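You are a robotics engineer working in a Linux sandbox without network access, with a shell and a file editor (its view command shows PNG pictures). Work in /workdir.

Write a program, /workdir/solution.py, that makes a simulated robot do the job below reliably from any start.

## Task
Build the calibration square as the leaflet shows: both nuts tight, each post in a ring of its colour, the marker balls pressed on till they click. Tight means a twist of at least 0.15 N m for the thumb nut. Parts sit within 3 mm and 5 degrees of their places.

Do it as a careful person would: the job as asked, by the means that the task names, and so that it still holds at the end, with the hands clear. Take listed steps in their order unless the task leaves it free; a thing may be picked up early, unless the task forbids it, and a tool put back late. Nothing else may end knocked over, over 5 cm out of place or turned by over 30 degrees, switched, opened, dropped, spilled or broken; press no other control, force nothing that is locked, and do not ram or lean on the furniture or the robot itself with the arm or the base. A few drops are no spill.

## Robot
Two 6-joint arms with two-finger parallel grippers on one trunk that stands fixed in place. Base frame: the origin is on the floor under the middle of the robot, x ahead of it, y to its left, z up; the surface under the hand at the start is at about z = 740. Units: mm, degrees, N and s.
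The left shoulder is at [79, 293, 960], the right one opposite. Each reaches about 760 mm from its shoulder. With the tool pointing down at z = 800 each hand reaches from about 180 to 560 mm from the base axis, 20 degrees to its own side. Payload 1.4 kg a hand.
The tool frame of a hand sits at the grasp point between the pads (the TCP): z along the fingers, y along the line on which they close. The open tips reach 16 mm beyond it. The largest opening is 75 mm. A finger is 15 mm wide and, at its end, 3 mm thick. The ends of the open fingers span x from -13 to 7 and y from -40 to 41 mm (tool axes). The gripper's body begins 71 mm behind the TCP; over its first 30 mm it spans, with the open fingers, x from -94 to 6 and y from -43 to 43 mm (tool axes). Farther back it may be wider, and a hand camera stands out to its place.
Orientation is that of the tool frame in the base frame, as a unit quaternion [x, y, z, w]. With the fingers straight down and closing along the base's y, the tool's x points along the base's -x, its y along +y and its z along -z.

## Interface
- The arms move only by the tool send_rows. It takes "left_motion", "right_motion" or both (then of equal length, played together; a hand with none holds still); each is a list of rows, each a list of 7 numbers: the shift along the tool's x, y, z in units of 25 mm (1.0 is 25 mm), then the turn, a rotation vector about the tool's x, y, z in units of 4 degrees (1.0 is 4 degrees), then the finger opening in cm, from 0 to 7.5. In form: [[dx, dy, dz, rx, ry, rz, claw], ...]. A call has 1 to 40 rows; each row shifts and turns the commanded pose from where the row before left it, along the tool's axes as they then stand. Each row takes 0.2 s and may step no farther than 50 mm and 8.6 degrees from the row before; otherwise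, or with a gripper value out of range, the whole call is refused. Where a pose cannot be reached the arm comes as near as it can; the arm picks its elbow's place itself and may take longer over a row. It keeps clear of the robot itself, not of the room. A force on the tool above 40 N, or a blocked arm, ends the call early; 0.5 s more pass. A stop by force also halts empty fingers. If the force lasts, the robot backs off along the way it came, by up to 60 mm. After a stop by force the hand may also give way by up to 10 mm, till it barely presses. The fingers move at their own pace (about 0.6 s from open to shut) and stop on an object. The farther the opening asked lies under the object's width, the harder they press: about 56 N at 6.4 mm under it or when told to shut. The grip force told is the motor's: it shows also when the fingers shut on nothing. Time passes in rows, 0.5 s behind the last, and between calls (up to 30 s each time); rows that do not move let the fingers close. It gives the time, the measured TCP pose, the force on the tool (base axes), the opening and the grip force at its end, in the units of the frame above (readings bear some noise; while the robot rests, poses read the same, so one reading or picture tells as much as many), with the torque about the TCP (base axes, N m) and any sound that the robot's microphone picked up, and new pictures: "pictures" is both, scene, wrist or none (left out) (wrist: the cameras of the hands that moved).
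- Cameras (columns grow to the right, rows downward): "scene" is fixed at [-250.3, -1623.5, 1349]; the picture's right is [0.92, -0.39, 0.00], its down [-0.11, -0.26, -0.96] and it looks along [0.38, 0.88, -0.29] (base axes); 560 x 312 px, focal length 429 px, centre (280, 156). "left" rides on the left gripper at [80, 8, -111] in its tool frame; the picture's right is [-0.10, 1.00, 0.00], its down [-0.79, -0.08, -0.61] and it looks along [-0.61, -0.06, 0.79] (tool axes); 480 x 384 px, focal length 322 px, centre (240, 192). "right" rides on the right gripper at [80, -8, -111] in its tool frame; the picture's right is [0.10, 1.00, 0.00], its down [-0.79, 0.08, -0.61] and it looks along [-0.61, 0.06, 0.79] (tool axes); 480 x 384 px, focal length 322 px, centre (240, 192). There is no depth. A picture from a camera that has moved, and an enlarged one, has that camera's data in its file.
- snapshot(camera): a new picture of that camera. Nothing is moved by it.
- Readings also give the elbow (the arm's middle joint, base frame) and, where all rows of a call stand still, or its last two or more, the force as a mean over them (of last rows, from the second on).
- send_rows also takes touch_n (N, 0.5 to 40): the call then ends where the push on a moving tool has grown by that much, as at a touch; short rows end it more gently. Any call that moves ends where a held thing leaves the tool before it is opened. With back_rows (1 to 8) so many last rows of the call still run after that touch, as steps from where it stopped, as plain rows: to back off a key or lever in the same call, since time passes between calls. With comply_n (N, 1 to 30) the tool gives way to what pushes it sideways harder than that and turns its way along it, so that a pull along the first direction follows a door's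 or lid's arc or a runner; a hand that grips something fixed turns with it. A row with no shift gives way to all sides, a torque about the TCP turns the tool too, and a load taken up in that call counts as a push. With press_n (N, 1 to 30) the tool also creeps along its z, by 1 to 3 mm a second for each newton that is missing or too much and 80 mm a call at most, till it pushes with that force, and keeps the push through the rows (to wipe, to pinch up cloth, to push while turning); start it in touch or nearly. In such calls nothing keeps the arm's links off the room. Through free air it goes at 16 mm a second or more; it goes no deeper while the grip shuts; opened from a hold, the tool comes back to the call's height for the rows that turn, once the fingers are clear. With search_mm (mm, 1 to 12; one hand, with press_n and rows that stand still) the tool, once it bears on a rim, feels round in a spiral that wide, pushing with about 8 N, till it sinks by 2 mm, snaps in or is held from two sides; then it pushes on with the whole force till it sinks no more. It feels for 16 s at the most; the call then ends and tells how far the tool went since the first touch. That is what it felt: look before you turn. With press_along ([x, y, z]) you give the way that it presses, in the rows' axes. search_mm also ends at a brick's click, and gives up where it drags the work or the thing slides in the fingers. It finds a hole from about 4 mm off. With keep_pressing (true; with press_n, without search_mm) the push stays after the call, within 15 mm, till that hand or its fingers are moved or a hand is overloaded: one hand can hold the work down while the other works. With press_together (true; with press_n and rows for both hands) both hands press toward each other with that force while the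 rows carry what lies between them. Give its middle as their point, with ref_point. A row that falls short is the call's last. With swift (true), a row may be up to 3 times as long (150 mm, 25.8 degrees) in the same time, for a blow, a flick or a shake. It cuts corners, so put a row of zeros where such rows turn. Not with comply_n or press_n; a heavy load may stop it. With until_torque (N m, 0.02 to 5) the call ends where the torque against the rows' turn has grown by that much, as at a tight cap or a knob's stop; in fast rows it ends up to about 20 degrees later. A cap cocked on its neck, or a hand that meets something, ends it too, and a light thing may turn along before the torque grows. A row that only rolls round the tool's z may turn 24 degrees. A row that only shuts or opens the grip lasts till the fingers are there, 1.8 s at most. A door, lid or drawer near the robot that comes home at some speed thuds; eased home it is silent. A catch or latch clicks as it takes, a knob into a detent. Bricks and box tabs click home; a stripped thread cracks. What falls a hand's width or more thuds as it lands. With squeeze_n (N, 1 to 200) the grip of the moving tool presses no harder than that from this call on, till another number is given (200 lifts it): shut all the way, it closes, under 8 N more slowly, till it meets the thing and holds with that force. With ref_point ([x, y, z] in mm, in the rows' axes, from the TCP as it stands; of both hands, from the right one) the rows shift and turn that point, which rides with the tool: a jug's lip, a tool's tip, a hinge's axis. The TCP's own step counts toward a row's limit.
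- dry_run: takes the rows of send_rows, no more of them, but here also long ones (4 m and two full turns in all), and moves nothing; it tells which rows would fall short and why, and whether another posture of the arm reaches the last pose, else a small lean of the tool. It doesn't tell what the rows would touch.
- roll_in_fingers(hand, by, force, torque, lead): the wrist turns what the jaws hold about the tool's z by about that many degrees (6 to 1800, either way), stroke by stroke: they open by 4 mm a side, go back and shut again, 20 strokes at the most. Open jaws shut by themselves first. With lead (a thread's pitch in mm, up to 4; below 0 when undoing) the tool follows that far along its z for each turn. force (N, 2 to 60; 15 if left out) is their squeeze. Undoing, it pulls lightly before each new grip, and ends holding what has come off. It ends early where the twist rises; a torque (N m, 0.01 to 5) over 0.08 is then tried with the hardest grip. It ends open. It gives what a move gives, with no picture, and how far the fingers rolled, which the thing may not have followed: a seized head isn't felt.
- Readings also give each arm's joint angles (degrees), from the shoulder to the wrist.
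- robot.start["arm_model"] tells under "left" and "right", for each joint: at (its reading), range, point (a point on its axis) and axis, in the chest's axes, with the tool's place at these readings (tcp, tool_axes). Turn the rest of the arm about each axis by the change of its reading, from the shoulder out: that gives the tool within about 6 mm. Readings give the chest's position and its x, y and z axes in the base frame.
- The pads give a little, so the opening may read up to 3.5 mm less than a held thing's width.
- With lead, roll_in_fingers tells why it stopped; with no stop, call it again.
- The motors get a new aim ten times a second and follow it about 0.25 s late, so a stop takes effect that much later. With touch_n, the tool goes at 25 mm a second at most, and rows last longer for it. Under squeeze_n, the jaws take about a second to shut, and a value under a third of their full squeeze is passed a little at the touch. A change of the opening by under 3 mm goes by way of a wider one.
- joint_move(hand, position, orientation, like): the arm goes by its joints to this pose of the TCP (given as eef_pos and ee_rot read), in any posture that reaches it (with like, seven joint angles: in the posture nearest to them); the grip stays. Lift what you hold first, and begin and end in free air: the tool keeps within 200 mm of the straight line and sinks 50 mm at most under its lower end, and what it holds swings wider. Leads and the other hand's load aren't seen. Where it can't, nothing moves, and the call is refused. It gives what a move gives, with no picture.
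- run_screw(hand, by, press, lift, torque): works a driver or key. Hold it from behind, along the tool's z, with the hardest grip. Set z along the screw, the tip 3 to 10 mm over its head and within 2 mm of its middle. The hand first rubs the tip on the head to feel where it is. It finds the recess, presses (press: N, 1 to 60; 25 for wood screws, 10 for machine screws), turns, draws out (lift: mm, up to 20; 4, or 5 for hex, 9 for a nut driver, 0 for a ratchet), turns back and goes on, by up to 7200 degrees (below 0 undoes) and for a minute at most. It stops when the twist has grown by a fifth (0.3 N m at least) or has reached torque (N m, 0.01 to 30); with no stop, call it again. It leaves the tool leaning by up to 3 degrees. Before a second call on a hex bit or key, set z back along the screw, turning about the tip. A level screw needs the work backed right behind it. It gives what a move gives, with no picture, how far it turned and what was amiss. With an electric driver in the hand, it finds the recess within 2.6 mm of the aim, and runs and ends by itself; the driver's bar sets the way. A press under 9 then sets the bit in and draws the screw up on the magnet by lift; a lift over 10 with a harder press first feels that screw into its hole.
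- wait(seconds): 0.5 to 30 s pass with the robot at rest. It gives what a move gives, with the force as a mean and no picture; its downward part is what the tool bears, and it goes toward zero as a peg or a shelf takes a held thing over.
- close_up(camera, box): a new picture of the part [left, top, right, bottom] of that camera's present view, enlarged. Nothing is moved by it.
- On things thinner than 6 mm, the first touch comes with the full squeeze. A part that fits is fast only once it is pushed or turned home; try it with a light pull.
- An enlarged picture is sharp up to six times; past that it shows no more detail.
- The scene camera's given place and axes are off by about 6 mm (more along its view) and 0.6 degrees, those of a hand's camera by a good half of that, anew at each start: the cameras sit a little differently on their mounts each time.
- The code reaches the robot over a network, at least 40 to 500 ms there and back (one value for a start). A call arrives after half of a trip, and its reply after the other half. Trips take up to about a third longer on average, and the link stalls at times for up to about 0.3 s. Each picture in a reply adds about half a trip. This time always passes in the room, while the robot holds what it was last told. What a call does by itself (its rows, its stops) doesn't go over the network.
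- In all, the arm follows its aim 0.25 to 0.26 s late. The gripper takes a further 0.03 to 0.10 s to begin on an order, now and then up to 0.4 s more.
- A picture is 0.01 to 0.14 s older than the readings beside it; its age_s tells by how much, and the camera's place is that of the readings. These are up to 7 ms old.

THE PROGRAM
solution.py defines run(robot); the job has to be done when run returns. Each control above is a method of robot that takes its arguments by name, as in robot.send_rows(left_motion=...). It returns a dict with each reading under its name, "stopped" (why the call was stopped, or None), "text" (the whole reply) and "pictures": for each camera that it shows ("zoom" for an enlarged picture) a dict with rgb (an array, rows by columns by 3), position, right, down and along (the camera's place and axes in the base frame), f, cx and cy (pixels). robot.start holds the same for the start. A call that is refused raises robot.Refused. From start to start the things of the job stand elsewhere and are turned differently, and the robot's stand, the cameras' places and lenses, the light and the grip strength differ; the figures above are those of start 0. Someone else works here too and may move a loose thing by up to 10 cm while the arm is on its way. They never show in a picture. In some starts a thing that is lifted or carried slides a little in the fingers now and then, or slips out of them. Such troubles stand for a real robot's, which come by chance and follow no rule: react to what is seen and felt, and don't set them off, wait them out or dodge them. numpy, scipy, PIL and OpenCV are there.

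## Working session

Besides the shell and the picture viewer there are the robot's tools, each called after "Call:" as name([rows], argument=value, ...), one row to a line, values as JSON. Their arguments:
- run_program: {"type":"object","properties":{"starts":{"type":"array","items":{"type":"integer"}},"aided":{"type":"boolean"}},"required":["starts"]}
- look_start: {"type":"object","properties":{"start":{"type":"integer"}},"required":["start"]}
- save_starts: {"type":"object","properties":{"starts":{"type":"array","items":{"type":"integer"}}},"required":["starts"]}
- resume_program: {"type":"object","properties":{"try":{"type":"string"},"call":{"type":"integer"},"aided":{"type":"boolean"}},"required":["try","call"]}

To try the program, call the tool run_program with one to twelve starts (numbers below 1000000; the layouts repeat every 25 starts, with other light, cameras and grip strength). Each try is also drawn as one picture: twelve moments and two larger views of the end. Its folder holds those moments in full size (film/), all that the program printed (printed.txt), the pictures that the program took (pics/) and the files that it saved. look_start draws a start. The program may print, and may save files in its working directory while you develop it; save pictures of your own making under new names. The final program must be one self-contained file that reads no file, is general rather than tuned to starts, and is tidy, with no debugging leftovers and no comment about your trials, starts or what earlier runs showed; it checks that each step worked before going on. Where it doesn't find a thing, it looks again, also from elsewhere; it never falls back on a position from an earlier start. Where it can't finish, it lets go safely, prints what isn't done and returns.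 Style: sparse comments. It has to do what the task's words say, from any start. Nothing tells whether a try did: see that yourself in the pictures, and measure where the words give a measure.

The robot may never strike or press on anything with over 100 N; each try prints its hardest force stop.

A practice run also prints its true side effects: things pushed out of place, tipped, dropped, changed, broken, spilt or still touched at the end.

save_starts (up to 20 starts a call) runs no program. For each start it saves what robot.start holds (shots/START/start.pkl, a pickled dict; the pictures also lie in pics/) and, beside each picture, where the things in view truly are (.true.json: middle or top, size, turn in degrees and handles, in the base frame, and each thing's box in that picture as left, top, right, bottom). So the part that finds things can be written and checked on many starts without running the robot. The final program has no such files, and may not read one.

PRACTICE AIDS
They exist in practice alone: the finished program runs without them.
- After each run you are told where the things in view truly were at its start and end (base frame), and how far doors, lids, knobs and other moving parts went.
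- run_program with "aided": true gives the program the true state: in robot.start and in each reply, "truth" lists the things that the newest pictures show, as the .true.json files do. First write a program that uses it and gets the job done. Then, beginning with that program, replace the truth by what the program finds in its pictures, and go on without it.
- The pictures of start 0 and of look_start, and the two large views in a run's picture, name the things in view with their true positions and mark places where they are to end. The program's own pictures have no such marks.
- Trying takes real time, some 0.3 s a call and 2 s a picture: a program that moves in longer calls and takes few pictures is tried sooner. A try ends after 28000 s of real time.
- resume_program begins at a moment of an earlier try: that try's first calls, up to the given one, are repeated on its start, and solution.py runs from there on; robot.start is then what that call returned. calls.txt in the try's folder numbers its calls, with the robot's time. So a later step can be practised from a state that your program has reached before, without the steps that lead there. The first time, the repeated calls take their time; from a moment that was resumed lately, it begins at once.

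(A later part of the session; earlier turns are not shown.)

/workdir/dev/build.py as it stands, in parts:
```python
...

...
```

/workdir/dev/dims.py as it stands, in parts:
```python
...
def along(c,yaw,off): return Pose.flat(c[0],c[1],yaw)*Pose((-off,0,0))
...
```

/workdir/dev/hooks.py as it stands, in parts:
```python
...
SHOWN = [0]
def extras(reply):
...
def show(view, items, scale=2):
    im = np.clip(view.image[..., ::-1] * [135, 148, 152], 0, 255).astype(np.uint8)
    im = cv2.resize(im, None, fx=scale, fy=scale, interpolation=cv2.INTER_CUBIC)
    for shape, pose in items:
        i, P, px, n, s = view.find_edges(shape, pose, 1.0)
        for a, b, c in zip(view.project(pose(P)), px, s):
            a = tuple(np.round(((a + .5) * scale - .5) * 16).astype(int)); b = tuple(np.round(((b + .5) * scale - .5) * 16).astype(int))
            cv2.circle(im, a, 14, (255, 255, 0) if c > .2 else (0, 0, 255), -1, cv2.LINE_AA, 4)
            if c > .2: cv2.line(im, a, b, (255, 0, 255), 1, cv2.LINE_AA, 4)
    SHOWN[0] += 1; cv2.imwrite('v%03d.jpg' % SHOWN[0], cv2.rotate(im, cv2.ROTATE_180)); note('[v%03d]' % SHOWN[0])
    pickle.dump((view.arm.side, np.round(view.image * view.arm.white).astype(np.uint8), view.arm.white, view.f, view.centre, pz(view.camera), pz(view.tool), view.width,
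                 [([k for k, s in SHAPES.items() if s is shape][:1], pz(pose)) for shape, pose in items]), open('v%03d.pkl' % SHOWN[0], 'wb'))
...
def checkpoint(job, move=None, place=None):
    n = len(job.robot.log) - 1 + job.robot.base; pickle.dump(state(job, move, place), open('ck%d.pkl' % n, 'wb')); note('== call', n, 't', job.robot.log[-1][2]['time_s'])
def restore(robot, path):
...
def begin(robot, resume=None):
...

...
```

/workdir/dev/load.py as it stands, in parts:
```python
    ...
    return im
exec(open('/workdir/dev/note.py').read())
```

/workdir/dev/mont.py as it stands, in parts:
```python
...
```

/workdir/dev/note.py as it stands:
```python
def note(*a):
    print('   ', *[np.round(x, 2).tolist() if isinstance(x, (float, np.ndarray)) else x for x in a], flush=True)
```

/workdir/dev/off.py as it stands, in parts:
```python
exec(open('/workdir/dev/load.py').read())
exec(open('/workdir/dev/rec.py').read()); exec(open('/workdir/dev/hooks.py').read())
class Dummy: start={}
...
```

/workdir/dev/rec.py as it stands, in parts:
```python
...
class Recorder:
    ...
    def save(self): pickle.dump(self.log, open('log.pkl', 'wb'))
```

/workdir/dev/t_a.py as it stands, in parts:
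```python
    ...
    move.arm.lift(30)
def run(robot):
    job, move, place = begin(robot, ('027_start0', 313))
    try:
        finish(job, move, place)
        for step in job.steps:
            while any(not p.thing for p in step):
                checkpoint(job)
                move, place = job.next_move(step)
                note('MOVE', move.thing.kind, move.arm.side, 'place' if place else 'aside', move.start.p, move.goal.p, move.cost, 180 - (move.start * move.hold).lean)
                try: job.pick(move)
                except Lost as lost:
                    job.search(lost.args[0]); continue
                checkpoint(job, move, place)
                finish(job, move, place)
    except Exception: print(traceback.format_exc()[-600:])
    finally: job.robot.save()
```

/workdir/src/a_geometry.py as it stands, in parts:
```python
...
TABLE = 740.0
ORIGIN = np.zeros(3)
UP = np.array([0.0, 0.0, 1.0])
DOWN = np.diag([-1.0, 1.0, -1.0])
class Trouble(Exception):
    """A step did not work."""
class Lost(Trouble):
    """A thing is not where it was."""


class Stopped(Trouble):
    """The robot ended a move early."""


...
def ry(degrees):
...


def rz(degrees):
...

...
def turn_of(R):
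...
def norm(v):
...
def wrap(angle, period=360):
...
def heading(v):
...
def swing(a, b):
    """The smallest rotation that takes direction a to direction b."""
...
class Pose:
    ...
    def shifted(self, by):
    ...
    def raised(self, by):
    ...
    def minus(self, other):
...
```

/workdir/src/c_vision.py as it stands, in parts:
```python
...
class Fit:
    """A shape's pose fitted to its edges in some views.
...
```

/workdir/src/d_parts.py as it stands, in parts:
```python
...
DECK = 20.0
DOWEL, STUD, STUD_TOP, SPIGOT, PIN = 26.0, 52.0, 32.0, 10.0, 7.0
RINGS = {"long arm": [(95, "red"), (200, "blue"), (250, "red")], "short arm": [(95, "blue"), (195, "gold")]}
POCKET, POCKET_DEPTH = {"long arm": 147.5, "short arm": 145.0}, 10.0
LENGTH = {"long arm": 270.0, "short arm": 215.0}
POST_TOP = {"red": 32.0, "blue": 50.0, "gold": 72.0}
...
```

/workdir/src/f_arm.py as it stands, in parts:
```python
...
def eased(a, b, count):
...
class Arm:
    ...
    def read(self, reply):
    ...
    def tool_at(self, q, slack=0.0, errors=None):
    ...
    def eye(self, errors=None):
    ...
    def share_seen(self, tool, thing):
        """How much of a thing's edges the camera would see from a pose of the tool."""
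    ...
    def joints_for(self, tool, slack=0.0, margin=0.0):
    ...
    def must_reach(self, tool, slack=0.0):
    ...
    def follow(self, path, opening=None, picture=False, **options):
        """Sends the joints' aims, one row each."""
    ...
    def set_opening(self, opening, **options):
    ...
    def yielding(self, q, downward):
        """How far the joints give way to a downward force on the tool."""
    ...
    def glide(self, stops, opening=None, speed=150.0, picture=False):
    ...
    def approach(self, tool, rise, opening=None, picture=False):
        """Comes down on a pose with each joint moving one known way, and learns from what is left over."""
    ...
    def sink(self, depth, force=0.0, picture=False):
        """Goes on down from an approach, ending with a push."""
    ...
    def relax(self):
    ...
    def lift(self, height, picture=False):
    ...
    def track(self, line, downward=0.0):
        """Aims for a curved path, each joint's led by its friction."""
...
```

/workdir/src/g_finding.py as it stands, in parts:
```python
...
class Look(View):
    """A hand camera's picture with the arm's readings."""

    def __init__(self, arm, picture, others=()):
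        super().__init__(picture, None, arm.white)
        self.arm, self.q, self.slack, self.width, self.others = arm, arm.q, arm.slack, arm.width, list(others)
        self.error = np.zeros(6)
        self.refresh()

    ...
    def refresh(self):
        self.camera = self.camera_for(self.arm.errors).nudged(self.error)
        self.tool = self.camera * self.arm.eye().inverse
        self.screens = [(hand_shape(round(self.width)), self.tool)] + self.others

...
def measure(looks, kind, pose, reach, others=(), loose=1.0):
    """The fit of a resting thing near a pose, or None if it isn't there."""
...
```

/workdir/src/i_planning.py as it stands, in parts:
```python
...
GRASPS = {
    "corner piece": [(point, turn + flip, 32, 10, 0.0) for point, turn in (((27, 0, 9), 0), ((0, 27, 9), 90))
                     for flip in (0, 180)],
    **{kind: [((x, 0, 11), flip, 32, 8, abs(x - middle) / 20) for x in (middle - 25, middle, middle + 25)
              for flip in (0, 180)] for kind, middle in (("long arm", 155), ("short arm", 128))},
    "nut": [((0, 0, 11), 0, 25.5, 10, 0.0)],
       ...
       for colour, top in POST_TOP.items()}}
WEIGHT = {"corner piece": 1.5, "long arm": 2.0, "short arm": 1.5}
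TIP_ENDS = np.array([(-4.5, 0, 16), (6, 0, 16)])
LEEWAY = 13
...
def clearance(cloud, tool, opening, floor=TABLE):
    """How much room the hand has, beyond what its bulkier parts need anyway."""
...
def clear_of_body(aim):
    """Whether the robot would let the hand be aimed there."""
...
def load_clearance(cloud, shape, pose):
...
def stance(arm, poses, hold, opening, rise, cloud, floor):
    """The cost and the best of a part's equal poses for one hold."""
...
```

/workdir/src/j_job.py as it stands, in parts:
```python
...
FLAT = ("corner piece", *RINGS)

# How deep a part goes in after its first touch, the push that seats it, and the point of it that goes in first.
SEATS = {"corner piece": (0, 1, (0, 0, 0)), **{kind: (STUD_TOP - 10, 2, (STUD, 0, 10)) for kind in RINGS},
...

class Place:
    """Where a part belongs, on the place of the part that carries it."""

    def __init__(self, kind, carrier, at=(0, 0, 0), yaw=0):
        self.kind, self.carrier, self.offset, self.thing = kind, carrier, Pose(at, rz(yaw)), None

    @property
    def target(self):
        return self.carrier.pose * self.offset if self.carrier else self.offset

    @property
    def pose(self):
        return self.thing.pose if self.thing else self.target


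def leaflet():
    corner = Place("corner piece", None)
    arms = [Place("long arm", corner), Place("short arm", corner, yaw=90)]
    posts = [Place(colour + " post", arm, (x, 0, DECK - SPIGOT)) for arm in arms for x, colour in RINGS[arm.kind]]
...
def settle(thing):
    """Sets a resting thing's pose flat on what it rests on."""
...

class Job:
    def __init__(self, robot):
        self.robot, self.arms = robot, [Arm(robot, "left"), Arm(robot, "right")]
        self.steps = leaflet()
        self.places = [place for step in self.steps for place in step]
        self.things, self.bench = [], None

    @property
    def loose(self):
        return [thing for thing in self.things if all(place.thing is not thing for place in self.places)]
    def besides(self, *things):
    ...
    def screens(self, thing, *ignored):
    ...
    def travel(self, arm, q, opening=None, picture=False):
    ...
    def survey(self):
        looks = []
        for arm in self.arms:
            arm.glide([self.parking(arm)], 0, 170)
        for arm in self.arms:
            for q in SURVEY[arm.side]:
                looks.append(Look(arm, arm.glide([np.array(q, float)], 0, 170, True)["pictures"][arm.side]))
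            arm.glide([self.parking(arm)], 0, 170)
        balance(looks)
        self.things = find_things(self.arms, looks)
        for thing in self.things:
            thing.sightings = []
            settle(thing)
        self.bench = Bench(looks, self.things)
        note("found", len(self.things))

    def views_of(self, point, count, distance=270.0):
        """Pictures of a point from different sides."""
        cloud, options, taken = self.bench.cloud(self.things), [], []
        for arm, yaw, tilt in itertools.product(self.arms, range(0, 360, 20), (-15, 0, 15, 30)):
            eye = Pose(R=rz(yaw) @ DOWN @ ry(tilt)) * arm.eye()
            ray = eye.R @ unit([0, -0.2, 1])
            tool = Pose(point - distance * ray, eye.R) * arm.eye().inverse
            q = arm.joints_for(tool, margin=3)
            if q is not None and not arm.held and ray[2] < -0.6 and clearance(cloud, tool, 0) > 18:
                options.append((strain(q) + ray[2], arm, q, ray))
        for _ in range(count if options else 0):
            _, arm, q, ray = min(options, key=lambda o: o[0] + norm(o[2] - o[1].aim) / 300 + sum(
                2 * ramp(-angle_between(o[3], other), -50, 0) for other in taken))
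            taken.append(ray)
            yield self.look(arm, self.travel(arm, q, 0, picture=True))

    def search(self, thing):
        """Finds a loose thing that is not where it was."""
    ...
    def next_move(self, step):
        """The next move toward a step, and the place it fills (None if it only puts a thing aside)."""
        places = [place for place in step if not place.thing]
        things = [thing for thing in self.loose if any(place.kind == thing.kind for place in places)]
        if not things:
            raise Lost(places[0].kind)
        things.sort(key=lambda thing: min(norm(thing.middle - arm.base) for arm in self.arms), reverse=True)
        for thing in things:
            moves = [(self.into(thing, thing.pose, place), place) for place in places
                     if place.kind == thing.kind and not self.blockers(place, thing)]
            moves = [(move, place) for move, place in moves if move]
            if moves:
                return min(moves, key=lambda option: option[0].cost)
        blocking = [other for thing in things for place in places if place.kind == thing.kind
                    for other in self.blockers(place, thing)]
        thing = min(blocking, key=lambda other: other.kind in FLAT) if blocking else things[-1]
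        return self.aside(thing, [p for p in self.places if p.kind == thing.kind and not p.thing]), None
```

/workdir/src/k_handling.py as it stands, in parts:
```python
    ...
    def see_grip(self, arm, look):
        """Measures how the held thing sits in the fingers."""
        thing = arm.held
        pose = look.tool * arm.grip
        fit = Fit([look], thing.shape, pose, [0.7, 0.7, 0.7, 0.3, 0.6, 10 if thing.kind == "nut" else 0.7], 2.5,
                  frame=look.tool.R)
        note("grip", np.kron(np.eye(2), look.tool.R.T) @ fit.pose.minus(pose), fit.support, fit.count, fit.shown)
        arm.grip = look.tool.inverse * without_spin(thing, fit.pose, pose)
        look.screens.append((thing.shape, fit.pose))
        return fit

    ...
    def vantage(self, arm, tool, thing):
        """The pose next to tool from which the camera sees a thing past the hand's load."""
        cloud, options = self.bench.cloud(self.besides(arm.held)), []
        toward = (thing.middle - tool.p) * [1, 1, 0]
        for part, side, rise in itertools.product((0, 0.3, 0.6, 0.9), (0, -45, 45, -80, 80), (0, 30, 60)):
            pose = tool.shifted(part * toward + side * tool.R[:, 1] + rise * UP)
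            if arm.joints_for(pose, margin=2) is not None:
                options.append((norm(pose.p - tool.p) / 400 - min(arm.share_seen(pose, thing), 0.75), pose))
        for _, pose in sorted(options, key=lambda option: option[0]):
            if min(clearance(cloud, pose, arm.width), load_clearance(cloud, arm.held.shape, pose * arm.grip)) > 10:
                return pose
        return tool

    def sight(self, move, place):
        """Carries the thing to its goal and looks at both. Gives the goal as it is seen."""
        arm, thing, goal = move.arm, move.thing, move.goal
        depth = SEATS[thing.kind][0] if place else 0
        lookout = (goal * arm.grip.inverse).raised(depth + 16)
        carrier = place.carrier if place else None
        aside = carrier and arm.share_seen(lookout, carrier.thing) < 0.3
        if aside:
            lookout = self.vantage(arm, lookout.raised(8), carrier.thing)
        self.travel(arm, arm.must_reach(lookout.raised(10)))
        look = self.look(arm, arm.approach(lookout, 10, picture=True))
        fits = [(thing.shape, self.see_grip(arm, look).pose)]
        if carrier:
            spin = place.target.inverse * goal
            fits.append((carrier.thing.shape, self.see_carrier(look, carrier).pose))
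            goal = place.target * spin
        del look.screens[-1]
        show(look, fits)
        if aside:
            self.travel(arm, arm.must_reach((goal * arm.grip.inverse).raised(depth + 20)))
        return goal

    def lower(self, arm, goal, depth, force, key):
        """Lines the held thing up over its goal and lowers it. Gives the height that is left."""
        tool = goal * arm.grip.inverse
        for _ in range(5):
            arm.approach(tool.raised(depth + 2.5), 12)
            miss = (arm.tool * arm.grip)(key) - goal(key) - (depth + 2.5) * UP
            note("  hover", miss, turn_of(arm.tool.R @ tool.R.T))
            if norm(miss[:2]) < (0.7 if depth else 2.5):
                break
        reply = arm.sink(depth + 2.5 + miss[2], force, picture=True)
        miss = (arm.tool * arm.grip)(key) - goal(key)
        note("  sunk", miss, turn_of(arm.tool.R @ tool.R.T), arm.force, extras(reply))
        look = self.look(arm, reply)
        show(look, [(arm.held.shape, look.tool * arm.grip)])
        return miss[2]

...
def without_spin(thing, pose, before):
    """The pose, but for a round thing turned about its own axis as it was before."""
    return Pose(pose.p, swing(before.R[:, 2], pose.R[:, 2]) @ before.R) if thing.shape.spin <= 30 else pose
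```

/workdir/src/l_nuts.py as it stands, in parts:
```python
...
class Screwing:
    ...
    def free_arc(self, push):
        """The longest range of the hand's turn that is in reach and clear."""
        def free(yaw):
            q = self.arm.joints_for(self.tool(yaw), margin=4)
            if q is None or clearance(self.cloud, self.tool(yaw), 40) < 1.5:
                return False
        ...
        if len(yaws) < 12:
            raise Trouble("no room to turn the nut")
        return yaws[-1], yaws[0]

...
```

```bash
cd /workdir
python - <<'E'
s=open('/workdir/src/j_job.py').read()
s=s.replace("class Job:\n    def __init__","class Workplace:\n    \"\"\"What is known of the bench and the parts, and the choice of the next move.\"\"\"\n\n    def __init__")
s=s.replace("        self.kind, self.carrier, self.offset, self.thing = kind, carrier, Pose(at, rz(yaw)), None\n","        self.kind, self.carrier, self.offset = kind, carrier, Pose(at, rz(yaw))\n        self.thing, self.tight = None, False\n")
s=s.replace("""        return self.thing.pose if self.thing else self.target

""","""        return self.thing.pose if self.thing else self.target

    def carries(self, other):
        return other is self or other.carrier is not None and self.carries(other.carrier)

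""")
s=s.replace("yield self.look(arm, self.travel(arm, q, 0, picture=True))","yield Look(arm, self.travel(arm, q, 0, picture=True))")
s=s.replace("""Look(arm, arm.glide([np.array(q, float)], 0, 170, True)["pictures"][arm.side])""","Look(arm, arm.glide([np.array(q, float)], 0, 170, True))")
s=s.replace("""            raise Lost(places[0].kind)
""","""            raise Trouble(f"cannot find a {places[0].kind}")
""")
open('/workdir/src/j_job.py','w').write(s)
s=open('/workdir/src/g_finding.py').read()
s=s.replace("""    def __init__(self, arm, picture, others=()):
        super().__init__(picture, None, arm.white)
        self.arm, self.q, self.slack, self.width, self.others = arm, arm.q, arm.slack, arm.width, list(others)
""","""    def __init__(self, arm, reply):
        super().__init__(reply["pictures"][arm.side], None, arm.white)
        self.arm, self.q, self.slack, self.width = arm, arm.q, arm.slack, arm.width
""").replace("self.tool)] + self.others","self.tool)]")
open('/workdir/src/g_finding.py','w').write(s)
s=open('/workdir/src/a_geometry.py').read()
s=s.replace('''    """A thing is not where it was."""
''','''    """A thing is not where it was."""

    def __init__(self, thing):
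        super().__init__(f"the {thing.kind} is not where it should be")
        self.thing = thing
''')
open('/workdir/src/a_geometry.py','w').write(s)
s=open('/workdir/src/i_planning.py').read()
s=s.replace('{"corner piece": 1.5, "long arm": 2.0, "short arm": 1.5}','{"corner piece": 2.0, "long arm": 3.3, "short arm": 2.4}')
open('/workdir/src/i_planning.py','w').write(s)
E
git init -q . 2>/dev/null; rm src/k_handling.py src/l_nuts.py
cat > src/k_nuts.py <<'E'


# ---------------------------------------------------------------- screwing a nut down

PITCH, NEARLY_DOWN, TWIST = 1.0, 1.4, 0.33


class Screwing:
    """Turns a nut that sits on its stud, stroke by stroke. Bearing down keeps the square from turning along."""

    def __init__(self, arm, place, cloud, push):
        self.arm, self.place, self.nut, self.cloud, self.push = arm, place, place.thing, cloud, push
        point, _, _, bite, _ = GRASPS["nut"][0]
        self.hold = Pose(point, DOWN) * Pose((-0.75, 0, -bite))
        self.middle = heading(self.nut.pose.p - arm.base)
        yaws = self.middle + np.arange(-132, 133, 4)
        labels, _ = ndimage.label([self.free(yaw) for yaw in yaws])
        self.yaws = yaws[labels == 1 + np.argmax(np.bincount(labels, minlength=2)[1:])]

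    def tool(self, yaw):
        return Pose(self.nut.pose.p, rz(yaw)) * self.hold

    def free(self, yaw):
        q = self.arm.joints_for(self.tool(yaw), margin=5)
        return (q is not None and self.arm.joints_for(self.tool(yaw).raised(35), margin=2) is not None
                and clearance(self.cloud, self.tool(yaw), 40) > 1.5
                and clear_of_body(self.arm.tool_at(q + self.arm.yielding(q, self.push))))

    @property
    def yaw(self):
        return self.middle + wrap(self.arm.tool.yaw - 180 - self.middle)

    @property
    def height(self):
        return self.nut.pose.p[2] - self.place.target.p[2]

    def arc(self, end, push=0.0, step=8.0):
        yaws = np.linspace(self.yaw, end, int(abs(end - self.yaw) / step) + 2)
        return self.arm.track([self.arm.must_reach(self.tool(yaw)) for yaw in yaws], push)

    def stroke(self, limit, rows):
        """Grips, turns up to a twist and lets go. Gives the twist reached."""
        arm, before, twists = self.arm, self.yaw, [0.0]
        arm.set_opening(0)
        if not 20 < arm.width < 28:
            raise Lost(self.nut)
        aims, easing = self.arc(self.yaws[0], self.push, 6.0 if rows < 5 else 8.0), int(self.push / 4) + 1
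        arm.follow(eased(arm.aim, aims[0], easing))
        while aims and twists[-1] < limit and sum(twist > 0.2 for twist in twists) < 7:
            count = 1 if twists[-1] > 0.14 else rows
            arm.follow(aims[:count])
            del aims[:count]
            twists.append(arm.moment[2])
        if max(twists) > 0.14 or extras(arm.reply): note("twists", np.array(twists), extras(arm.reply))
        self.nut.pose = self.nut.pose.raised(-PITCH * (before - self.yaw) / 360)
        arm.follow(eased(arm.aim, arm.must_reach(self.tool(self.yaw)), easing))
        arm.set_opening(40)
        return twists[-1]

    def go_back(self, yaw):
        """Turns the open hand back and measures the nut."""
        arm, nut = self.arm, self.nut
        aims = self.arc(yaw)
        look = Look(arm, arm.follow(aims + aims[-1:], picture=True))
        fit = Fit([look], nut.shape, nut.pose, [2, 2, 0.7, 0.2, 0.2, 1], 3)
        off = fit.pose.p - nut.pose.p
        print("%.1f,%.1f,%.1f(%.2f)" % (*off[:2], self.height + off[2], fit.support), end=" ")
        if fit.support < 0.5 or norm(off[:2]) > 4:
            show(look, [(nut.shape, fit.pose)])
            raise Lost(nut)
        nut.pose = nut.pose.shifted(off * [0.5, 0.5, 1] if norm(off[:2]) > 2 else off * UP)

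    def run_down(self):
        turned = 0
        while self.height > NEARLY_DOWN:
            turned += self.yaw - self.yaws[0]
            if turned > 3600:
                raise Trouble("the nut does not go down")
            if self.stroke(0.2, 11) > 0.2:
                return
            self.go_back(self.yaws[-1])

    def tighten(self):
        for _ in range(int(1300 / np.ptp(self.yaws)) + 2):
            if self.stroke(TWIST, 3) > TWIST - 0.03:
                self.go_back(self.yaw + 8)
                if self.height > 1.2:
                    raise Trouble("the nut jams")
                return
            self.go_back(self.yaws[-1])
        raise Trouble("the nut does not get tight")
E
cat > src/l_handling.py <<'E'


# ---------------------------------------------------------------- handling the parts

def without_spin(thing, pose, before):
    """The pose, but for a round thing turned about its own axis as it was before."""
    return Pose(pose.p, swing(before.R[:, 2], pose.R[:, 2]) @ before.R) if thing.shape.spin <= 30 else pose


def offset(thing, pose, other):
    """Shift of the thing's middle and turn between two of its poses."""
    centre = Pose(thing.shape.middle)
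    return (without_spin(thing, pose, other) * centre).minus(other * centre)


class Job(Workplace):
    def come_down(self, arm, tool, rise, allowed):
        for _ in range(4):
            arm.approach(tool, rise)
            miss = tool.inverse * arm.tool
            if np.all(np.abs(miss.p) < allowed):
                break
            note("  again", miss.p)
            arm.lift(rise)

    def pick(self, move):
        arm, thing, hold = move.arm, move.thing, move.hold
        thing.pose = move.start
        tool = thing.pose * hold
        self.travel(arm, arm.must_reach(tool.raised(move.rise)), move.width + LEEWAY)
        look = Look(arm, arm.approach(tool.raised(move.rise - 10), 10, picture=True))
        fit = measure([look], thing.kind, thing.pose, 5, self.screens(thing), 0.15)
        show(look, [(thing.shape, fit.pose if fit else thing.pose)])
        if not fit:
            raise Lost(thing)
        note("seen", offset(thing, fit.pose, thing.pose), fit.support, fit.count)
        thing.pose = without_spin(thing, fit.pose, thing.pose)
        settle(thing)
        tool = thing.pose * hold
        self.come_down(arm, tool, move.rise - 10, [2.0, 3.0, 2.0])
        arm.set_opening(0)
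        miss = tool.inverse * arm.tool
        if not move.width - 4.5 < arm.width < move.width + 2:
            raise Lost(thing)
        arm.grip = (hold * Pose(miss.p * [1, 0, 1], ry(turn_of(miss.R)[1]))).inverse
        arm.held, arm.load = thing, WEIGHT.get(thing.kind, 0.0)
        want = arm.tool.raised(move.rise)
        arm.lift(move.rise)
        note("closed", arm.width, miss.p, "lifted", arm.tool.minus(want)[:3])

    def see_grip(self, look):
        """Measures how the held thing sits in the fingers."""
        arm, thing = look.arm, look.arm.held
        pose = look.tool * arm.grip
        fit = Fit([look], thing.shape, pose, [0.7, 0.7, 0.7, 0.3, 1.0, 0.7], 2.5, frame=look.tool.R)
        for reach in (5, 9, 14):
            if fit.support < 0.7:
                slid = Fit([look], thing.shape, pose, [reach, 0.7, reach, 0.3, 2 * reach, 0.7], reach, frame=look.tool.R)
                fit = slid if slid.support > fit.support + 0.08 else fit
        note("grip", np.kron(np.eye(2), look.tool.R.T) @ offset(thing, fit.pose, pose), fit.support, fit.count)
        if fit.support < 0.5:
            show(look, [(thing.shape, pose)])
            raise Trouble(f"cannot see the {thing.kind} in the fingers")
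        arm.grip = look.tool.inverse * without_spin(thing, fit.pose, pose)
        look.screens.append((thing.shape, fit.pose))

    def see_part(self, looks, place, reach=4):
        """Measures a part of the square, and takes what it carries along."""
        thing = place.thing
        spread = [5, 5, 0.3, 0.1, 0.1, 2] if thing.kind in FLAT else [5, 5, 0.2, 0.5, 0.5, 0.1]
        fit = Fit(looks, thing.shape, thing.pose, spread, reach, self.screens(thing, looks[0].arm.held))
        note("part", thing.kind, offset(thing, fit.pose, thing.pose), fit.support, fit.count)
        if fit.support < 0.55 or fit.count < 30:
            show(looks[0], [(thing.shape, fit.pose)])
            raise Lost(thing)
        self.move_along(place, fit.pose * thing.pose.inverse)

    def move_along(self, place, change):
        for other in self.places:
            if other.thing and place.carries(other):
                other.thing.pose = change * other.thing.pose

    def vantage(self, arm, tool, thing):
        """The pose next to tool from which the camera sees a thing past the hand's load."""
        cloud, options = self.bench.cloud(self.besides(arm.held)), []
        toward = (thing.middle - tool.p) * [1, 1, 0]
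        for part, side, rise in itertools.product((0, 0.3, 0.6, 0.9), (0, -45, 45, -80, 80), (0, 30, 60)):
            pose = tool.shifted(part * toward + side * tool.R[:, 1] + rise * UP)
            if all(arm.joints_for(p, margin=2) is not None for p in (pose, pose.raised(10))):
                options.append((norm(pose.p - tool.p) / 400 - min(arm.share_seen(pose, thing), 0.75), pose))
        for _, pose in sorted(options, key=lambda option: option[0]):
            if min(clearance(cloud, pose, arm.width), load_clearance(cloud, arm.held.shape, pose * arm.grip)) > 10:
                return pose
        return tool

    def sight(self, arm, goal, place):
        """Carries the thing to its goal and looks at both. Gives the goal as it is seen."""
        depth = SEATS[place.kind][0] if place else 0
        lookout = (goal * arm.grip.inverse).raised(depth + 16)
        carrier = place.carrier if place else None
        aside = carrier and arm.share_seen(lookout, carrier.thing) < 0.3
        if aside:
            lookout = self.vantage(arm, lookout.raised(8), carrier.thing)
        self.travel(arm, arm.must_reach(lookout.raised(10)))
        look = Look(arm, arm.approach(lookout, 10, picture=True))
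        self.see_grip(look)
        if carrier:
            spin = place.target.inverse * goal
            self.see_part([look], carrier)
            goal = place.target * spin
        del look.screens[-1]
        show(look, [(arm.held.shape, look.tool * arm.grip)] + ([(carrier.thing.shape, carrier.pose)] if carrier else []))
        if aside:
            self.travel(arm, arm.must_reach((goal * arm.grip.inverse).raised(depth + 20)))
        return goal

    def lower(self, arm, goal, depth, force, key):
        """Lines the held thing up over its goal and lowers it. Gives the height that is left."""
        tool = goal * arm.grip.inverse
        for trial in range(6):
            arm.approach(tool.raised(depth + 2.5), 12)
            miss = (arm.tool * arm.grip)(key) - goal(key) - (depth + 2.5) * UP
            if norm(miss[:2]) < (0.6 + 0.1 * trial if depth else 2.5):
                break
        note("  hover", trial, miss)
        reply = arm.sink(depth + 2.5 + miss[2], force, picture=True)
        miss = (arm.tool * arm.grip)(key) - goal(key)
        note("  sunk", miss, turn_of(arm.tool.R @ tool.R.T), arm.force, extras(reply))
        look = Look(arm, reply)
        show(look, [(arm.held.shape, look.tool * arm.grip)])
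        return miss[2]

    def put(self, arm, goal, place):
        depth, force, key, slack = SEATS[place.kind] if place else (0, 1, ORIGIN, 5)
        for _ in range(4):
            goal = self.sight(arm, goal, place)
            left = self.lower(arm, goal, depth, force, key)
            if left < slack:
                return goal.raised(left * (arm.held.kind == "nut" and place is not None))
            arm.lift(depth + 20 - left)
        raise Trouble(f"the {arm.held.kind} does not go in")

    def press_home(self, arm, goal):
        checkpoint(self)
        for i in range(8):
            r = arm.follow([arm.aim + arm.yielding(arm.q, 3)] * 2)
            note('   push', (arm.tool * arm.grip).p - goal.p, arm.force, extras(r))
            if extras(r): break

    def let_go(self, arm, pose, place, rise):
        thing = arm.held
        arm.relax()
        arm.set_opening(arm.width + LEEWAY - 2)
        thing.pose, arm.held, arm.load = pose, None, 0.0
        if place:
            place.thing = thing
        look = Look(arm, arm.lift(rise - 5, picture=True))
        fit = Fit([look], thing.shape, pose, [3, 3, 2, 1, 1, 3], 4, self.screens(thing))
        off = offset(thing, fit.pose, pose)
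        note("left at", off, fit.support, fit.count)
        show(look, [(thing.shape, fit.pose)])
        if fit.support < 0.5 or place and place.carrier and (norm(off[:3]) > 3.5 or norm(off[3:]) > 4):
            raise Lost(thing)
        if thing.kind in FLAT or not place:
            thing.pose = without_spin(thing, fit.pose, pose)
            settle(thing)

    def transfer(self, move, place):
        arm = move.arm
        note('MOVE', move.thing.kind, arm.side, 'place' if place else 'aside', move.start.p, move.goal.p, move.cost, 180 - (move.start * move.hold).lean)
        self.pick(move)
        checkpoint(self, move, place)
        self.deliver(move, place)

    def deliver(self, move, place):
        arm = move.arm
        pose = self.put(arm, move.goal, place)
        if place and place.kind == "nut":
            place.thing, move.thing.pose, arm.held = move.thing, Pose(pose.p), None
            self.screwing(place, 10, [arm]).run_down()
            arm.lift(35)
            return
        if place and place.kind == "ball":
            self.press_home(arm, pose)
        self.let_go(arm, pose, place, move.rise)

    # ------------------------------------------------------------ squaring and tightening

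    def screwing(self, place, push, arms):
        cloud = self.bench.cloud(self.besides(place.thing))
        best = max((Screwing(arm, place, cloud, push) for arm in arms), key=lambda option: len(option.yaws))
        if len(best.yaws) < 12:
            raise Trouble("no room to turn the nut")
        return best

    def skew(self, place):
        """How far an arm is turned from its place on the corner piece."""
        looks = list(self.views_of(place.pose((45, 0, DECK)), 2, 190))
        corner, seen = place.carrier, place.carrier.pose
        self.see_part(looks, corner)
        self.move_along(place, seen * corner.pose.inverse)
        self.see_part(looks, place)
        for look in looks: show(look, [(corner.thing.shape, corner.pose), (place.thing.shape, place.pose)])
        note("skew", wrap(place.pose.yaw - place.target.yaw))
        return wrap(place.pose.yaw - place.target.yaw)

    def square_up(self, place):
        """Takes the play out of an arm by pinching it where it should lie."""
        for _ in range(4):
            if abs(self.skew(place)) < 0.6:
                return
            cloud, options = self.bench.cloud(self.things), []
            for arm, x, flip, tilt in itertools.product(self.arms, range(110, int(LENGTH[place.kind]) - 10, 20),
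                                                        (0, 180), (-30, -15, 0, 15, 30)):
                hold = Pose((x, 0, 13), rz(flip) @ ry(tilt) @ DOWN) * Pose((0, 0, -9))
                cost, _ = stance(arm, [place.target], hold, 32 + LEEWAY, 30, cloud, TABLE)
                options.append((cost + abs(tilt) / 100 - x / 150, arm, place.target * hold))
            cost, arm, tool = min(options, key=lambda option: option[0])
            if cost == np.inf:
                return
            self.travel(arm, arm.must_reach(tool.raised(30)), 32 + LEEWAY)
            self.come_down(arm, tool, 14, [3, 0.6, 3])
            arm.set_opening(0)
            note("pinched", (tool.inverse * arm.tool).p, arm.width)
            arm.set_opening(32 + LEEWAY)
            arm.lift(30)

    def tighten(self, place):
        if not place.carrier.tight:
            self.square_up(place.carrier)
        screwing = self.screwing(place, 22, self.arms)
        arm, yaw = screwing.arm, screwing.yaws[-1]
        self.travel(arm, arm.must_reach(screwing.tool(yaw).raised(35)), 40)
        look = Look(arm, arm.approach(screwing.tool(yaw).raised(22), 10, picture=True))
        fit = Fit([look], place.thing.shape, place.pose, [3, 3, 0.5, 0.2, 0.2, 1], 4)
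        note("nut", fit.pose.p - place.pose.p, fit.support)
        if fit.support < 0.5:
            raise Lost(place.thing)
        place.thing.pose = Pose(fit.pose.p)
        self.come_down(arm, screwing.tool(yaw), 20, [1.5, 1.0, 1.5])
        screwing.tighten()
        place.tight = True
        arm.lift(35)
E
python - <<'E'
s=open('/workdir/src/j_job.py').read()
a=s.index("# How deep a part goes in"); b=s.index("class Place:")
s=s[:a]+'''# How deep a part goes in after its first touch, the push that seats it, the point of it that goes in first,
# and how high that point may stay.
SEATS = {"corner piece": (0, 1, ORIGIN, 5), **{kind: (STUD_TOP - 10, 2, (STUD, 0, 10), 3) for kind in RINGS},
         "nut": (STUD_TOP - DECK, 1, ORIGIN, 7.5), "level": (POCKET_DEPTH, 3, ORIGIN, 4.5), "ball": (PIN, 2, ORIGIN, 5),
         **{colour + " post": (SPIGOT, 3, ORIGIN, 3) for colour in POST_TOP}}


'''+s[b:]
s=s.replace("""        things.sort(key=lambda thing: min(norm(thing.middle - arm.base) for arm in self.arms), reverse=True)
""","""        things.sort(key=lambda thing: min(norm(thing.middle - arm.base) for arm in self.arms), reverse=True)
""")
open('/workdir/src/j_job.py','w').write(s)
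open('/workdir/dev/t_a.py','w').write('''
def run(robot):
    job, move, place = begin(robot, RESUME)
    try:
        if move: job.deliver(move, place)
        for step in job.steps:
            while any(not p.thing for p in step):
                checkpoint(job)
                try: job.transfer(*job.next_move(step))
                except Lost as lost:
                    note('LOST', lost)
                    if lost.thing not in job.loose or any(a.held for a in job.arms): raise
                    job.search(lost.thing)
            for p in step:
                if p.kind == 'nut' and not p.tight: checkpoint(job); job.tighten(p)
        checkpoint(job)
    except Exception: print(traceback.format_exc()[-600:])
    finally: job.robot.save()
RESUME = None
''')
s=open('/workdir/dev/hooks.py').read()
s=s.replace("note('== call', n, 't', job.robot.log[-1][2]['time_s'])","print('[ck%d %.0fs]' % (n, job.robot.log[-1][2]['time_s']), end='')").replace("note('[v%03d]' % SHOWN[0])","print('[v%d]' % SHOWN[0], end='')")
open('/workdir/dev/hooks.py','w').write(s)
open('/workdir/dev/note.py','w').write('''def note(*a):
    print('', *[str(np.round(x, 2 if np.ndim(x) == 0 else 1).tolist()).replace(', ', ' ').replace('-0.0', '0').replace('0.0 ', '0 ') if isinstance(x, (float, np.ndarray)) else x for x in a if not (isinstance(x, dict) and not x)], flush=True)
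'''.replace(".replace('-0.0', '0').replace('0.0 ', '0 ')",""))
E
python dev/build.py rec note hooks t_a; printf 'runs\nshots\npics\nstart0\n*.pkl\n__pycache__\n' > .gitignore; git add -A >/dev/null 2>&1; git -c user.name=a -c user.email=a@b commit -qm "handling" 2>&1 | head -1
```

```text
1954 lines
bash: line 438: git: command not found
```

Call:
run_program(starts=[1,4])

```text
start 1: the program crashed; ended at 87 s after 28 calls; force stops 0; side effects: none; picture: runs/029_start1/film.png
truly, at the start (base frame, mm): corner piece middle [264.0, -315.0, 756.0], turned -108.0 degrees; long arm middle [490.0, -200.0, 750.0], turned -90.0 degrees; short arm middle [325.0, 90.0, 750.0], turned -79.0 degrees; spirit level middle [407.0, 67.0, 749.0], turned -63.0 degrees; spirit level middle [546.0, 158.0, 749.0], turned -19.0 degrees; tall gold post middle [510.0, -414.0, 786.0], turned -88.0 degrees; short red post middle [573.0, -341.0, 759.0], turned -95.0 degrees; medium blue post middle [466.0, -460.0, 775.0], turned -88.0 degrees; short red post middle [414.0, -512.0, 759.0], turned -146.0 degrees; medium blue post middle [509.0, -369.0, 775.0], turned -88.0 degrees; tall gold post middle [511.0, -459.0, 786.0], turned -88.0 degrees; thumb nut middle [534.0, 32.0, 747.0], turned 139.0 degrees; thumb nut middle [312.0, 261.0, 747.0], turned -159.0 degrees; marker ball middle [544.0, -192.0, 754.0], turned 179.0 degrees; marker ball middle [277.0, -474.0, 754.0], turned 100.0 degrees; marker ball middle [412.0, -205.0, 754.0], turned -35.0 degrees
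truly, at the end (base frame, mm): long arm middle [490.0, -200.0, 750.0], turned -90.0 degrees; short arm middle [325.0, 90.0, 750.0], turned -79.0 degrees; spirit level middle [407.0, 67.0, 749.0], turned -63.0 degrees; spirit level middle [546.0, 158.0, 749.0], turned -19.0 degrees; tall gold post middle [510.0, -414.0, 786.0], turned -88.0 degrees; short red post middle [573.0, -341.0, 759.0], turned -95.0 degrees; medium blue post middle [466.0, -460.0, 775.0], turned -88.0 degrees; short red post middle [414.0, -512.0, 759.0], turned -146.0 degrees; medium blue post middle [509.0, -369.0, 775.0], turned -88.0 degrees; tall gold post middle [511.0, -459.0, 786.0], turned -88.0 degrees; thumb nut middle [534.0, 32.0, 747.0], turned 139.0 degrees; thumb nut middle [312.0, 261.0, 747.0], turned -159.0 degrees; marker ball middle [544.0, -192.0, 754.0], turned 179.0 degrees; marker ball middle [277.0, -474.0, 754.0], turned 100.0 degrees; marker ball middle [412.0, -205.0, 754.0], turned -35.0 degrees; marker ball middle [398.0, -23.0, 754.0], turned -133.0 degrees
 found 18
Traceback (most recent call last):
  File "solution.py", line 1938, in run
    job, move, place = begin(robot, RESUME)
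                       ~~~~~^^^^^^^^^^^^^^^
  File "solution.py", line 1923, in begin
    job = Job(robot); job.survey(); job.choose_site(); return job, None, None
                                    ~~~~~~~~~~~~~~~^^
  File "solution.py", line 1459, in choose_site
    corner = next(thing for thing in self.things if thing.kind == "corner piece")
StopIteration

start 4: the program ran to its end; ended at 383 s after 130 calls; force stops 0; side effects: square long is still touched; picture: runs/029_start4/film.png
truly, at the start (base frame, mm): corner piece middle [377.0, 9.0, 756.0], turned 109.0 degrees; long arm middle [560.0, -12.0, 750.0], turned -109.0 degrees; short arm middle [364.0, 200.0, 750.0], turned -172.0 degrees; spirit level middle [309.0, 116.0, 749.0], turned -121.0 degrees; spirit level middle [532.0, 162.0, 749.0], turned -111.0 degrees; tall gold post middle [592.0, -288.0, 786.0], turned -88.0 degrees; medium blue post middle [549.0, -335.0, 775.0], turned -88.0 degrees; short red post middle [454.0, -350.0, 767.0], turned -144.0 degrees; medium blue post middle [590.0, -243.0, 775.0], turned -88.0 degrees; tall gold post middle [594.0, -333.0, 786.0], turned -88.0 degrees; thumb nut middle [607.0, 295.0, 747.0], turned 137.0 degrees; thumb nut middle [297.0, 310.0, 747.0], turned -82.0 degrees; marker ball middle [523.0, -403.0, 754.0], turned 61.0 degrees; marker ball middle [349.0, -189.0, 754.0], turned 20.0 degrees; marker ball middle [431.0, -215.0, 751.0], turned 166.0 degrees; marker ball middle [415.0, -91.0, 754.0], turned -81.0 degrees
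truly, at the end (base frame, mm): corner piece middle [308.0, -93.0, 756.0], turned -60.0 degrees; long arm middle [340.0, -207.0, 791.0], turned -61.0 degrees; short arm middle [372.0, -25.0, 750.0], turned 29.0 degrees; spirit level middle [309.0, 116.0, 749.0], turned -121.0 degrees; spirit level middle [532.0, 162.0, 749.0], turned -111.0 degrees; tall gold post middle [592.0, -288.0, 786.0], turned -88.0 degrees; medium blue post middle [549.0, -335.0, 775.0], turned -88.0 degrees; medium blue post middle [590.0, -243.0, 775.0], turned -88.0 degrees; tall gold post middle [594.0, -333.0, 786.0], turned -88.0 degrees; thumb nut middle [607.0, 295.0, 747.0], turned 137.0 degrees; thumb nut middle [297.0, 310.0, 747.0], turned -82.0 degrees; marker ball middle [523.0, -403.0, 754.0], turned 61.0 degrees; marker ball middle [294.0, -301.0, 754.0], turned 0.0 degrees; marker ball middle [431.0, -215.0, 751.0], turned 166.0 degrees; marker ball middle [415.0, -91.0, 754.0], turned -81.0 degrees; marker ball middle [405.0, -135.0, 754.0], turned 56.0 degrees
l right aside [349.0 -188.2 740.0] [300.0 -300.0 740.0] 0.0 0.0
[v9] seen [0.4 0.1 0.0 0.0 0.0 0.0] 0.92 77
 closed 18.8 [0.4 0.2 0.8] lifted [-0.8 -0.1 -0.9]
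[ck62 205s] grip [-5.5 0.5 10.8 0.0 1.2 0.0] 0.77 50
[v10]   hover 0 [0.2 0.1 -0.9]
   sunk [0.0 0.1 0.1] [0.1 0.1 0.0] [-0.5 -0.6 1.6]
[v11] left at [-2.3 -0.3 -0.5 0.0 -0.0 0.0] 0.38 32
[v12] LOST the ball is not where it should be
 refound ball [294.3 -301.4 739.1] 7.69 0.0 2
[ck71 224s] MOVE long arm right place [607.1 124.6 740.0] [270.6 -81.7 739.8] 1.38 24.0
[v13] LOST the long arm is not where it should be
 refound long arm [649.9 193.4 740.0] -109.35 0.02 4
[ck80 260s] MOVE long arm right aside [649.9 193.4 740.0] [504.3 131.8 740.0] 1.83 48.0
[v14] seen [-1.2 -0.5 -0.2 -0.2 0.1 0.0] 0.86 405
 closed 31.8 [0.2 0.1 -0.5] lifted [-1.4 -1.4 -8.3]
[ck86 279s] grip [2.4 0.6 2.2 -0.1 1.9 -0.3] 0.59 47
[v15]   hover 0 [-1.3 -1.2 -1.2]
   sunk [-1.6 -1.3 -0.7] [-0.5 0.1 0.1] [-0.4 0.7 -0.7]
[v16] left at [-4.1 -4.6 -0.3 -0.3 0.4 0.1] 0.84 389
[v17][ck93 294s] MOVE long arm right place [500.0 127.4 740.0] [270.6 -81.7 739.8] 0.11 0.0
[v18] seen [0.8 1.7 0.1 -0.0 -0.0 0.1] 0.93 459
 closed 32.2 [1.0 -0.1 0.0] lifted [-1.1 -1.4 -5.1]
[ck98 307s] grip [0.1 -0.2 -0.5 -0.0 -0.3 -0.1] 0.69 255
 part corner piece [0.1 1.1 -0.1 -0.0 -0.0 -0.1] 0.95 128
[v19]   hover 2 [0.5 0.6 -0.2]
   sunk [0.3 0.9 11.6] [-0.2 0.0 0.2] [-2.9 -1.1 11.6]
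[v20] grip [0.1 0.0 -0.9 0.0 -5.7 -0.3] 0.77 279
 part corner piece [-0.4 0.2 -0.1 -0.0 -0.0 -0.1] 0.96 152
[v21]   hover 3 [-0.5 0.4 0.4]
   sunk [-1.3 -0.3 11.7] [-0.6 0.2 -0.0] [-3.6 0.0 12.5]
[v22] grip [0.0 -0.0 1.3 0.0 -5.5 0.0] 0.73 253
 part corner piece [-0.2 -0.5 -0.1 -0.0 -0.0 -0.1] 0.92 178
[v23]   hover 2 [-0.6 -0.0 -0.5]
   sunk [1.1 -2.3 5.9] [-1.6 -0.7 -0.1] [-1.4 1.2 4.1]
[v24] grip [-0.5 0.0 0.0 0.0 -4.1 0.0] 0.71 243
 part corner piece [-0.3 -0.8 -0.1 0.0 -0.0 -0.0] 0.95 156
[v25]   hover 1 [-0.4 -0.1 1.0]
   sunk [-0.2 -0.0 6.5] [-0.3 -0.1 0.2] [-0.5 0.1 6.4]
[v26]Traceback (most recent call last):
  File "solution.py", line 1944, in run
    try: job.transfer(*job.next_move(step))
         ~~~~~~~~~~~~^^^^^^^^^^^^^^^^^^^^^^
  File "solution.py", line 1789, in transfer
    self.deliver(move, place)
    ~~~~~~~~~~~~^^^^^^^^^^^^^
  File "solution.py", line 1793, in deliver
    pose = self.put(arm, move.goal, place)
  File "solution.py", line 1757, in put
    raise Trouble(f"the {arm.held.kind} does not go in")
<run_path>.Trouble: the long arm does not go in
```

```bash
cd /workdir/runs/029_start4; head -24 printed.txt | cut -c1-150; python /workdir/dev/mont.py 4 0.9 v009.jpg v010.jpg v011.jpg v012.jpg v015.jpg v019.jpg v020.jpg v021.jpg v022.jpg v024.jpg v025.jpg v026.jpg
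```

```text
 found 19
 site [270.0 -80.0 740.0] -60.0 (np.float64(16.808137999670638), np.int64(1773))
[ck28 83s] MOVE corner piece right place [411.8 -7.1 740.0] [270.0 -80.0 740.0] 0.16 0.0
[v1] seen [0.2 0.2 -0.1 -0.0 -0.0 0.1] 0.89 289
 closed 31.9 [0.0 0.4 -0.7] lifted [-1.2 -1.8 -10.9]
[ck33 127s] grip [0.0 -0.2 0.8 0.3 0.3 -0.1] 0.96 259
[v2]   hover 0 [-0.5 -0.6 -1.5]
   sunk [-0.6 -0.8 0.3] [-0.1 0.3 -0.5] [0.3 -0.3 -1.4]
[v3] left at [0.5 -2.2 -0.5 0.1 0.5 -0.8] 0.94 304
[v4][ck40 145s] MOVE short arm left place [477.7 218.3 740.0] [270.7 -81.7 740.0] 0.2 0.0
[v5] seen [0.2 -0.7 -0.1 -0.0 0.0 0.0] 0.98 456
 closed 31.9 [1.1 0.1 0.5] lifted [-1.8 0.0 -1.6]
[ck46 161s] grip [0.2 -0.1 0.5 -0.0 0.1 0.0] 0.87 347
 part corner piece [0.0 0.1 -0.2 0.0 -0.0 0.3] 0.98 241
[v6]   hover 2 [0.7 -0.2 1.6]
   sunk [0.6 -0.2 0.8] [-0.1 0.0 -0.0] [1.2 -0.6 1.3]
[v7] left at [0.1 -0.6 1.3 -0.7 0.5 -0.0] 0.93 412
[v8][ck56 187s] MOVE ball right aside [349.0 -188.2 740.0] [300.0 -300.0 740.0] 0.0 0.0
[v9] seen [0.4 0.1 0.0 0.0 0.0 0.0] 0.92 77
 closed 18.8 [0.4 0.2 0.8] lifted [-0.8 -0.1 -0.9]
[ck62 205s] grip [-5.5 0.5 10.8 0.0 1.2 0.0] 0.77 50
[v10]   hover 0 [0.2 0.1 -0.9]
   sunk [0.0 0.1 0.1] [0.1 0.1 0.0] [-0.5 -0.6 1.6]
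[v11] left at [-2.3 -0.3 -0.5 0.0 -0.0 0.0] 0.38 32
```

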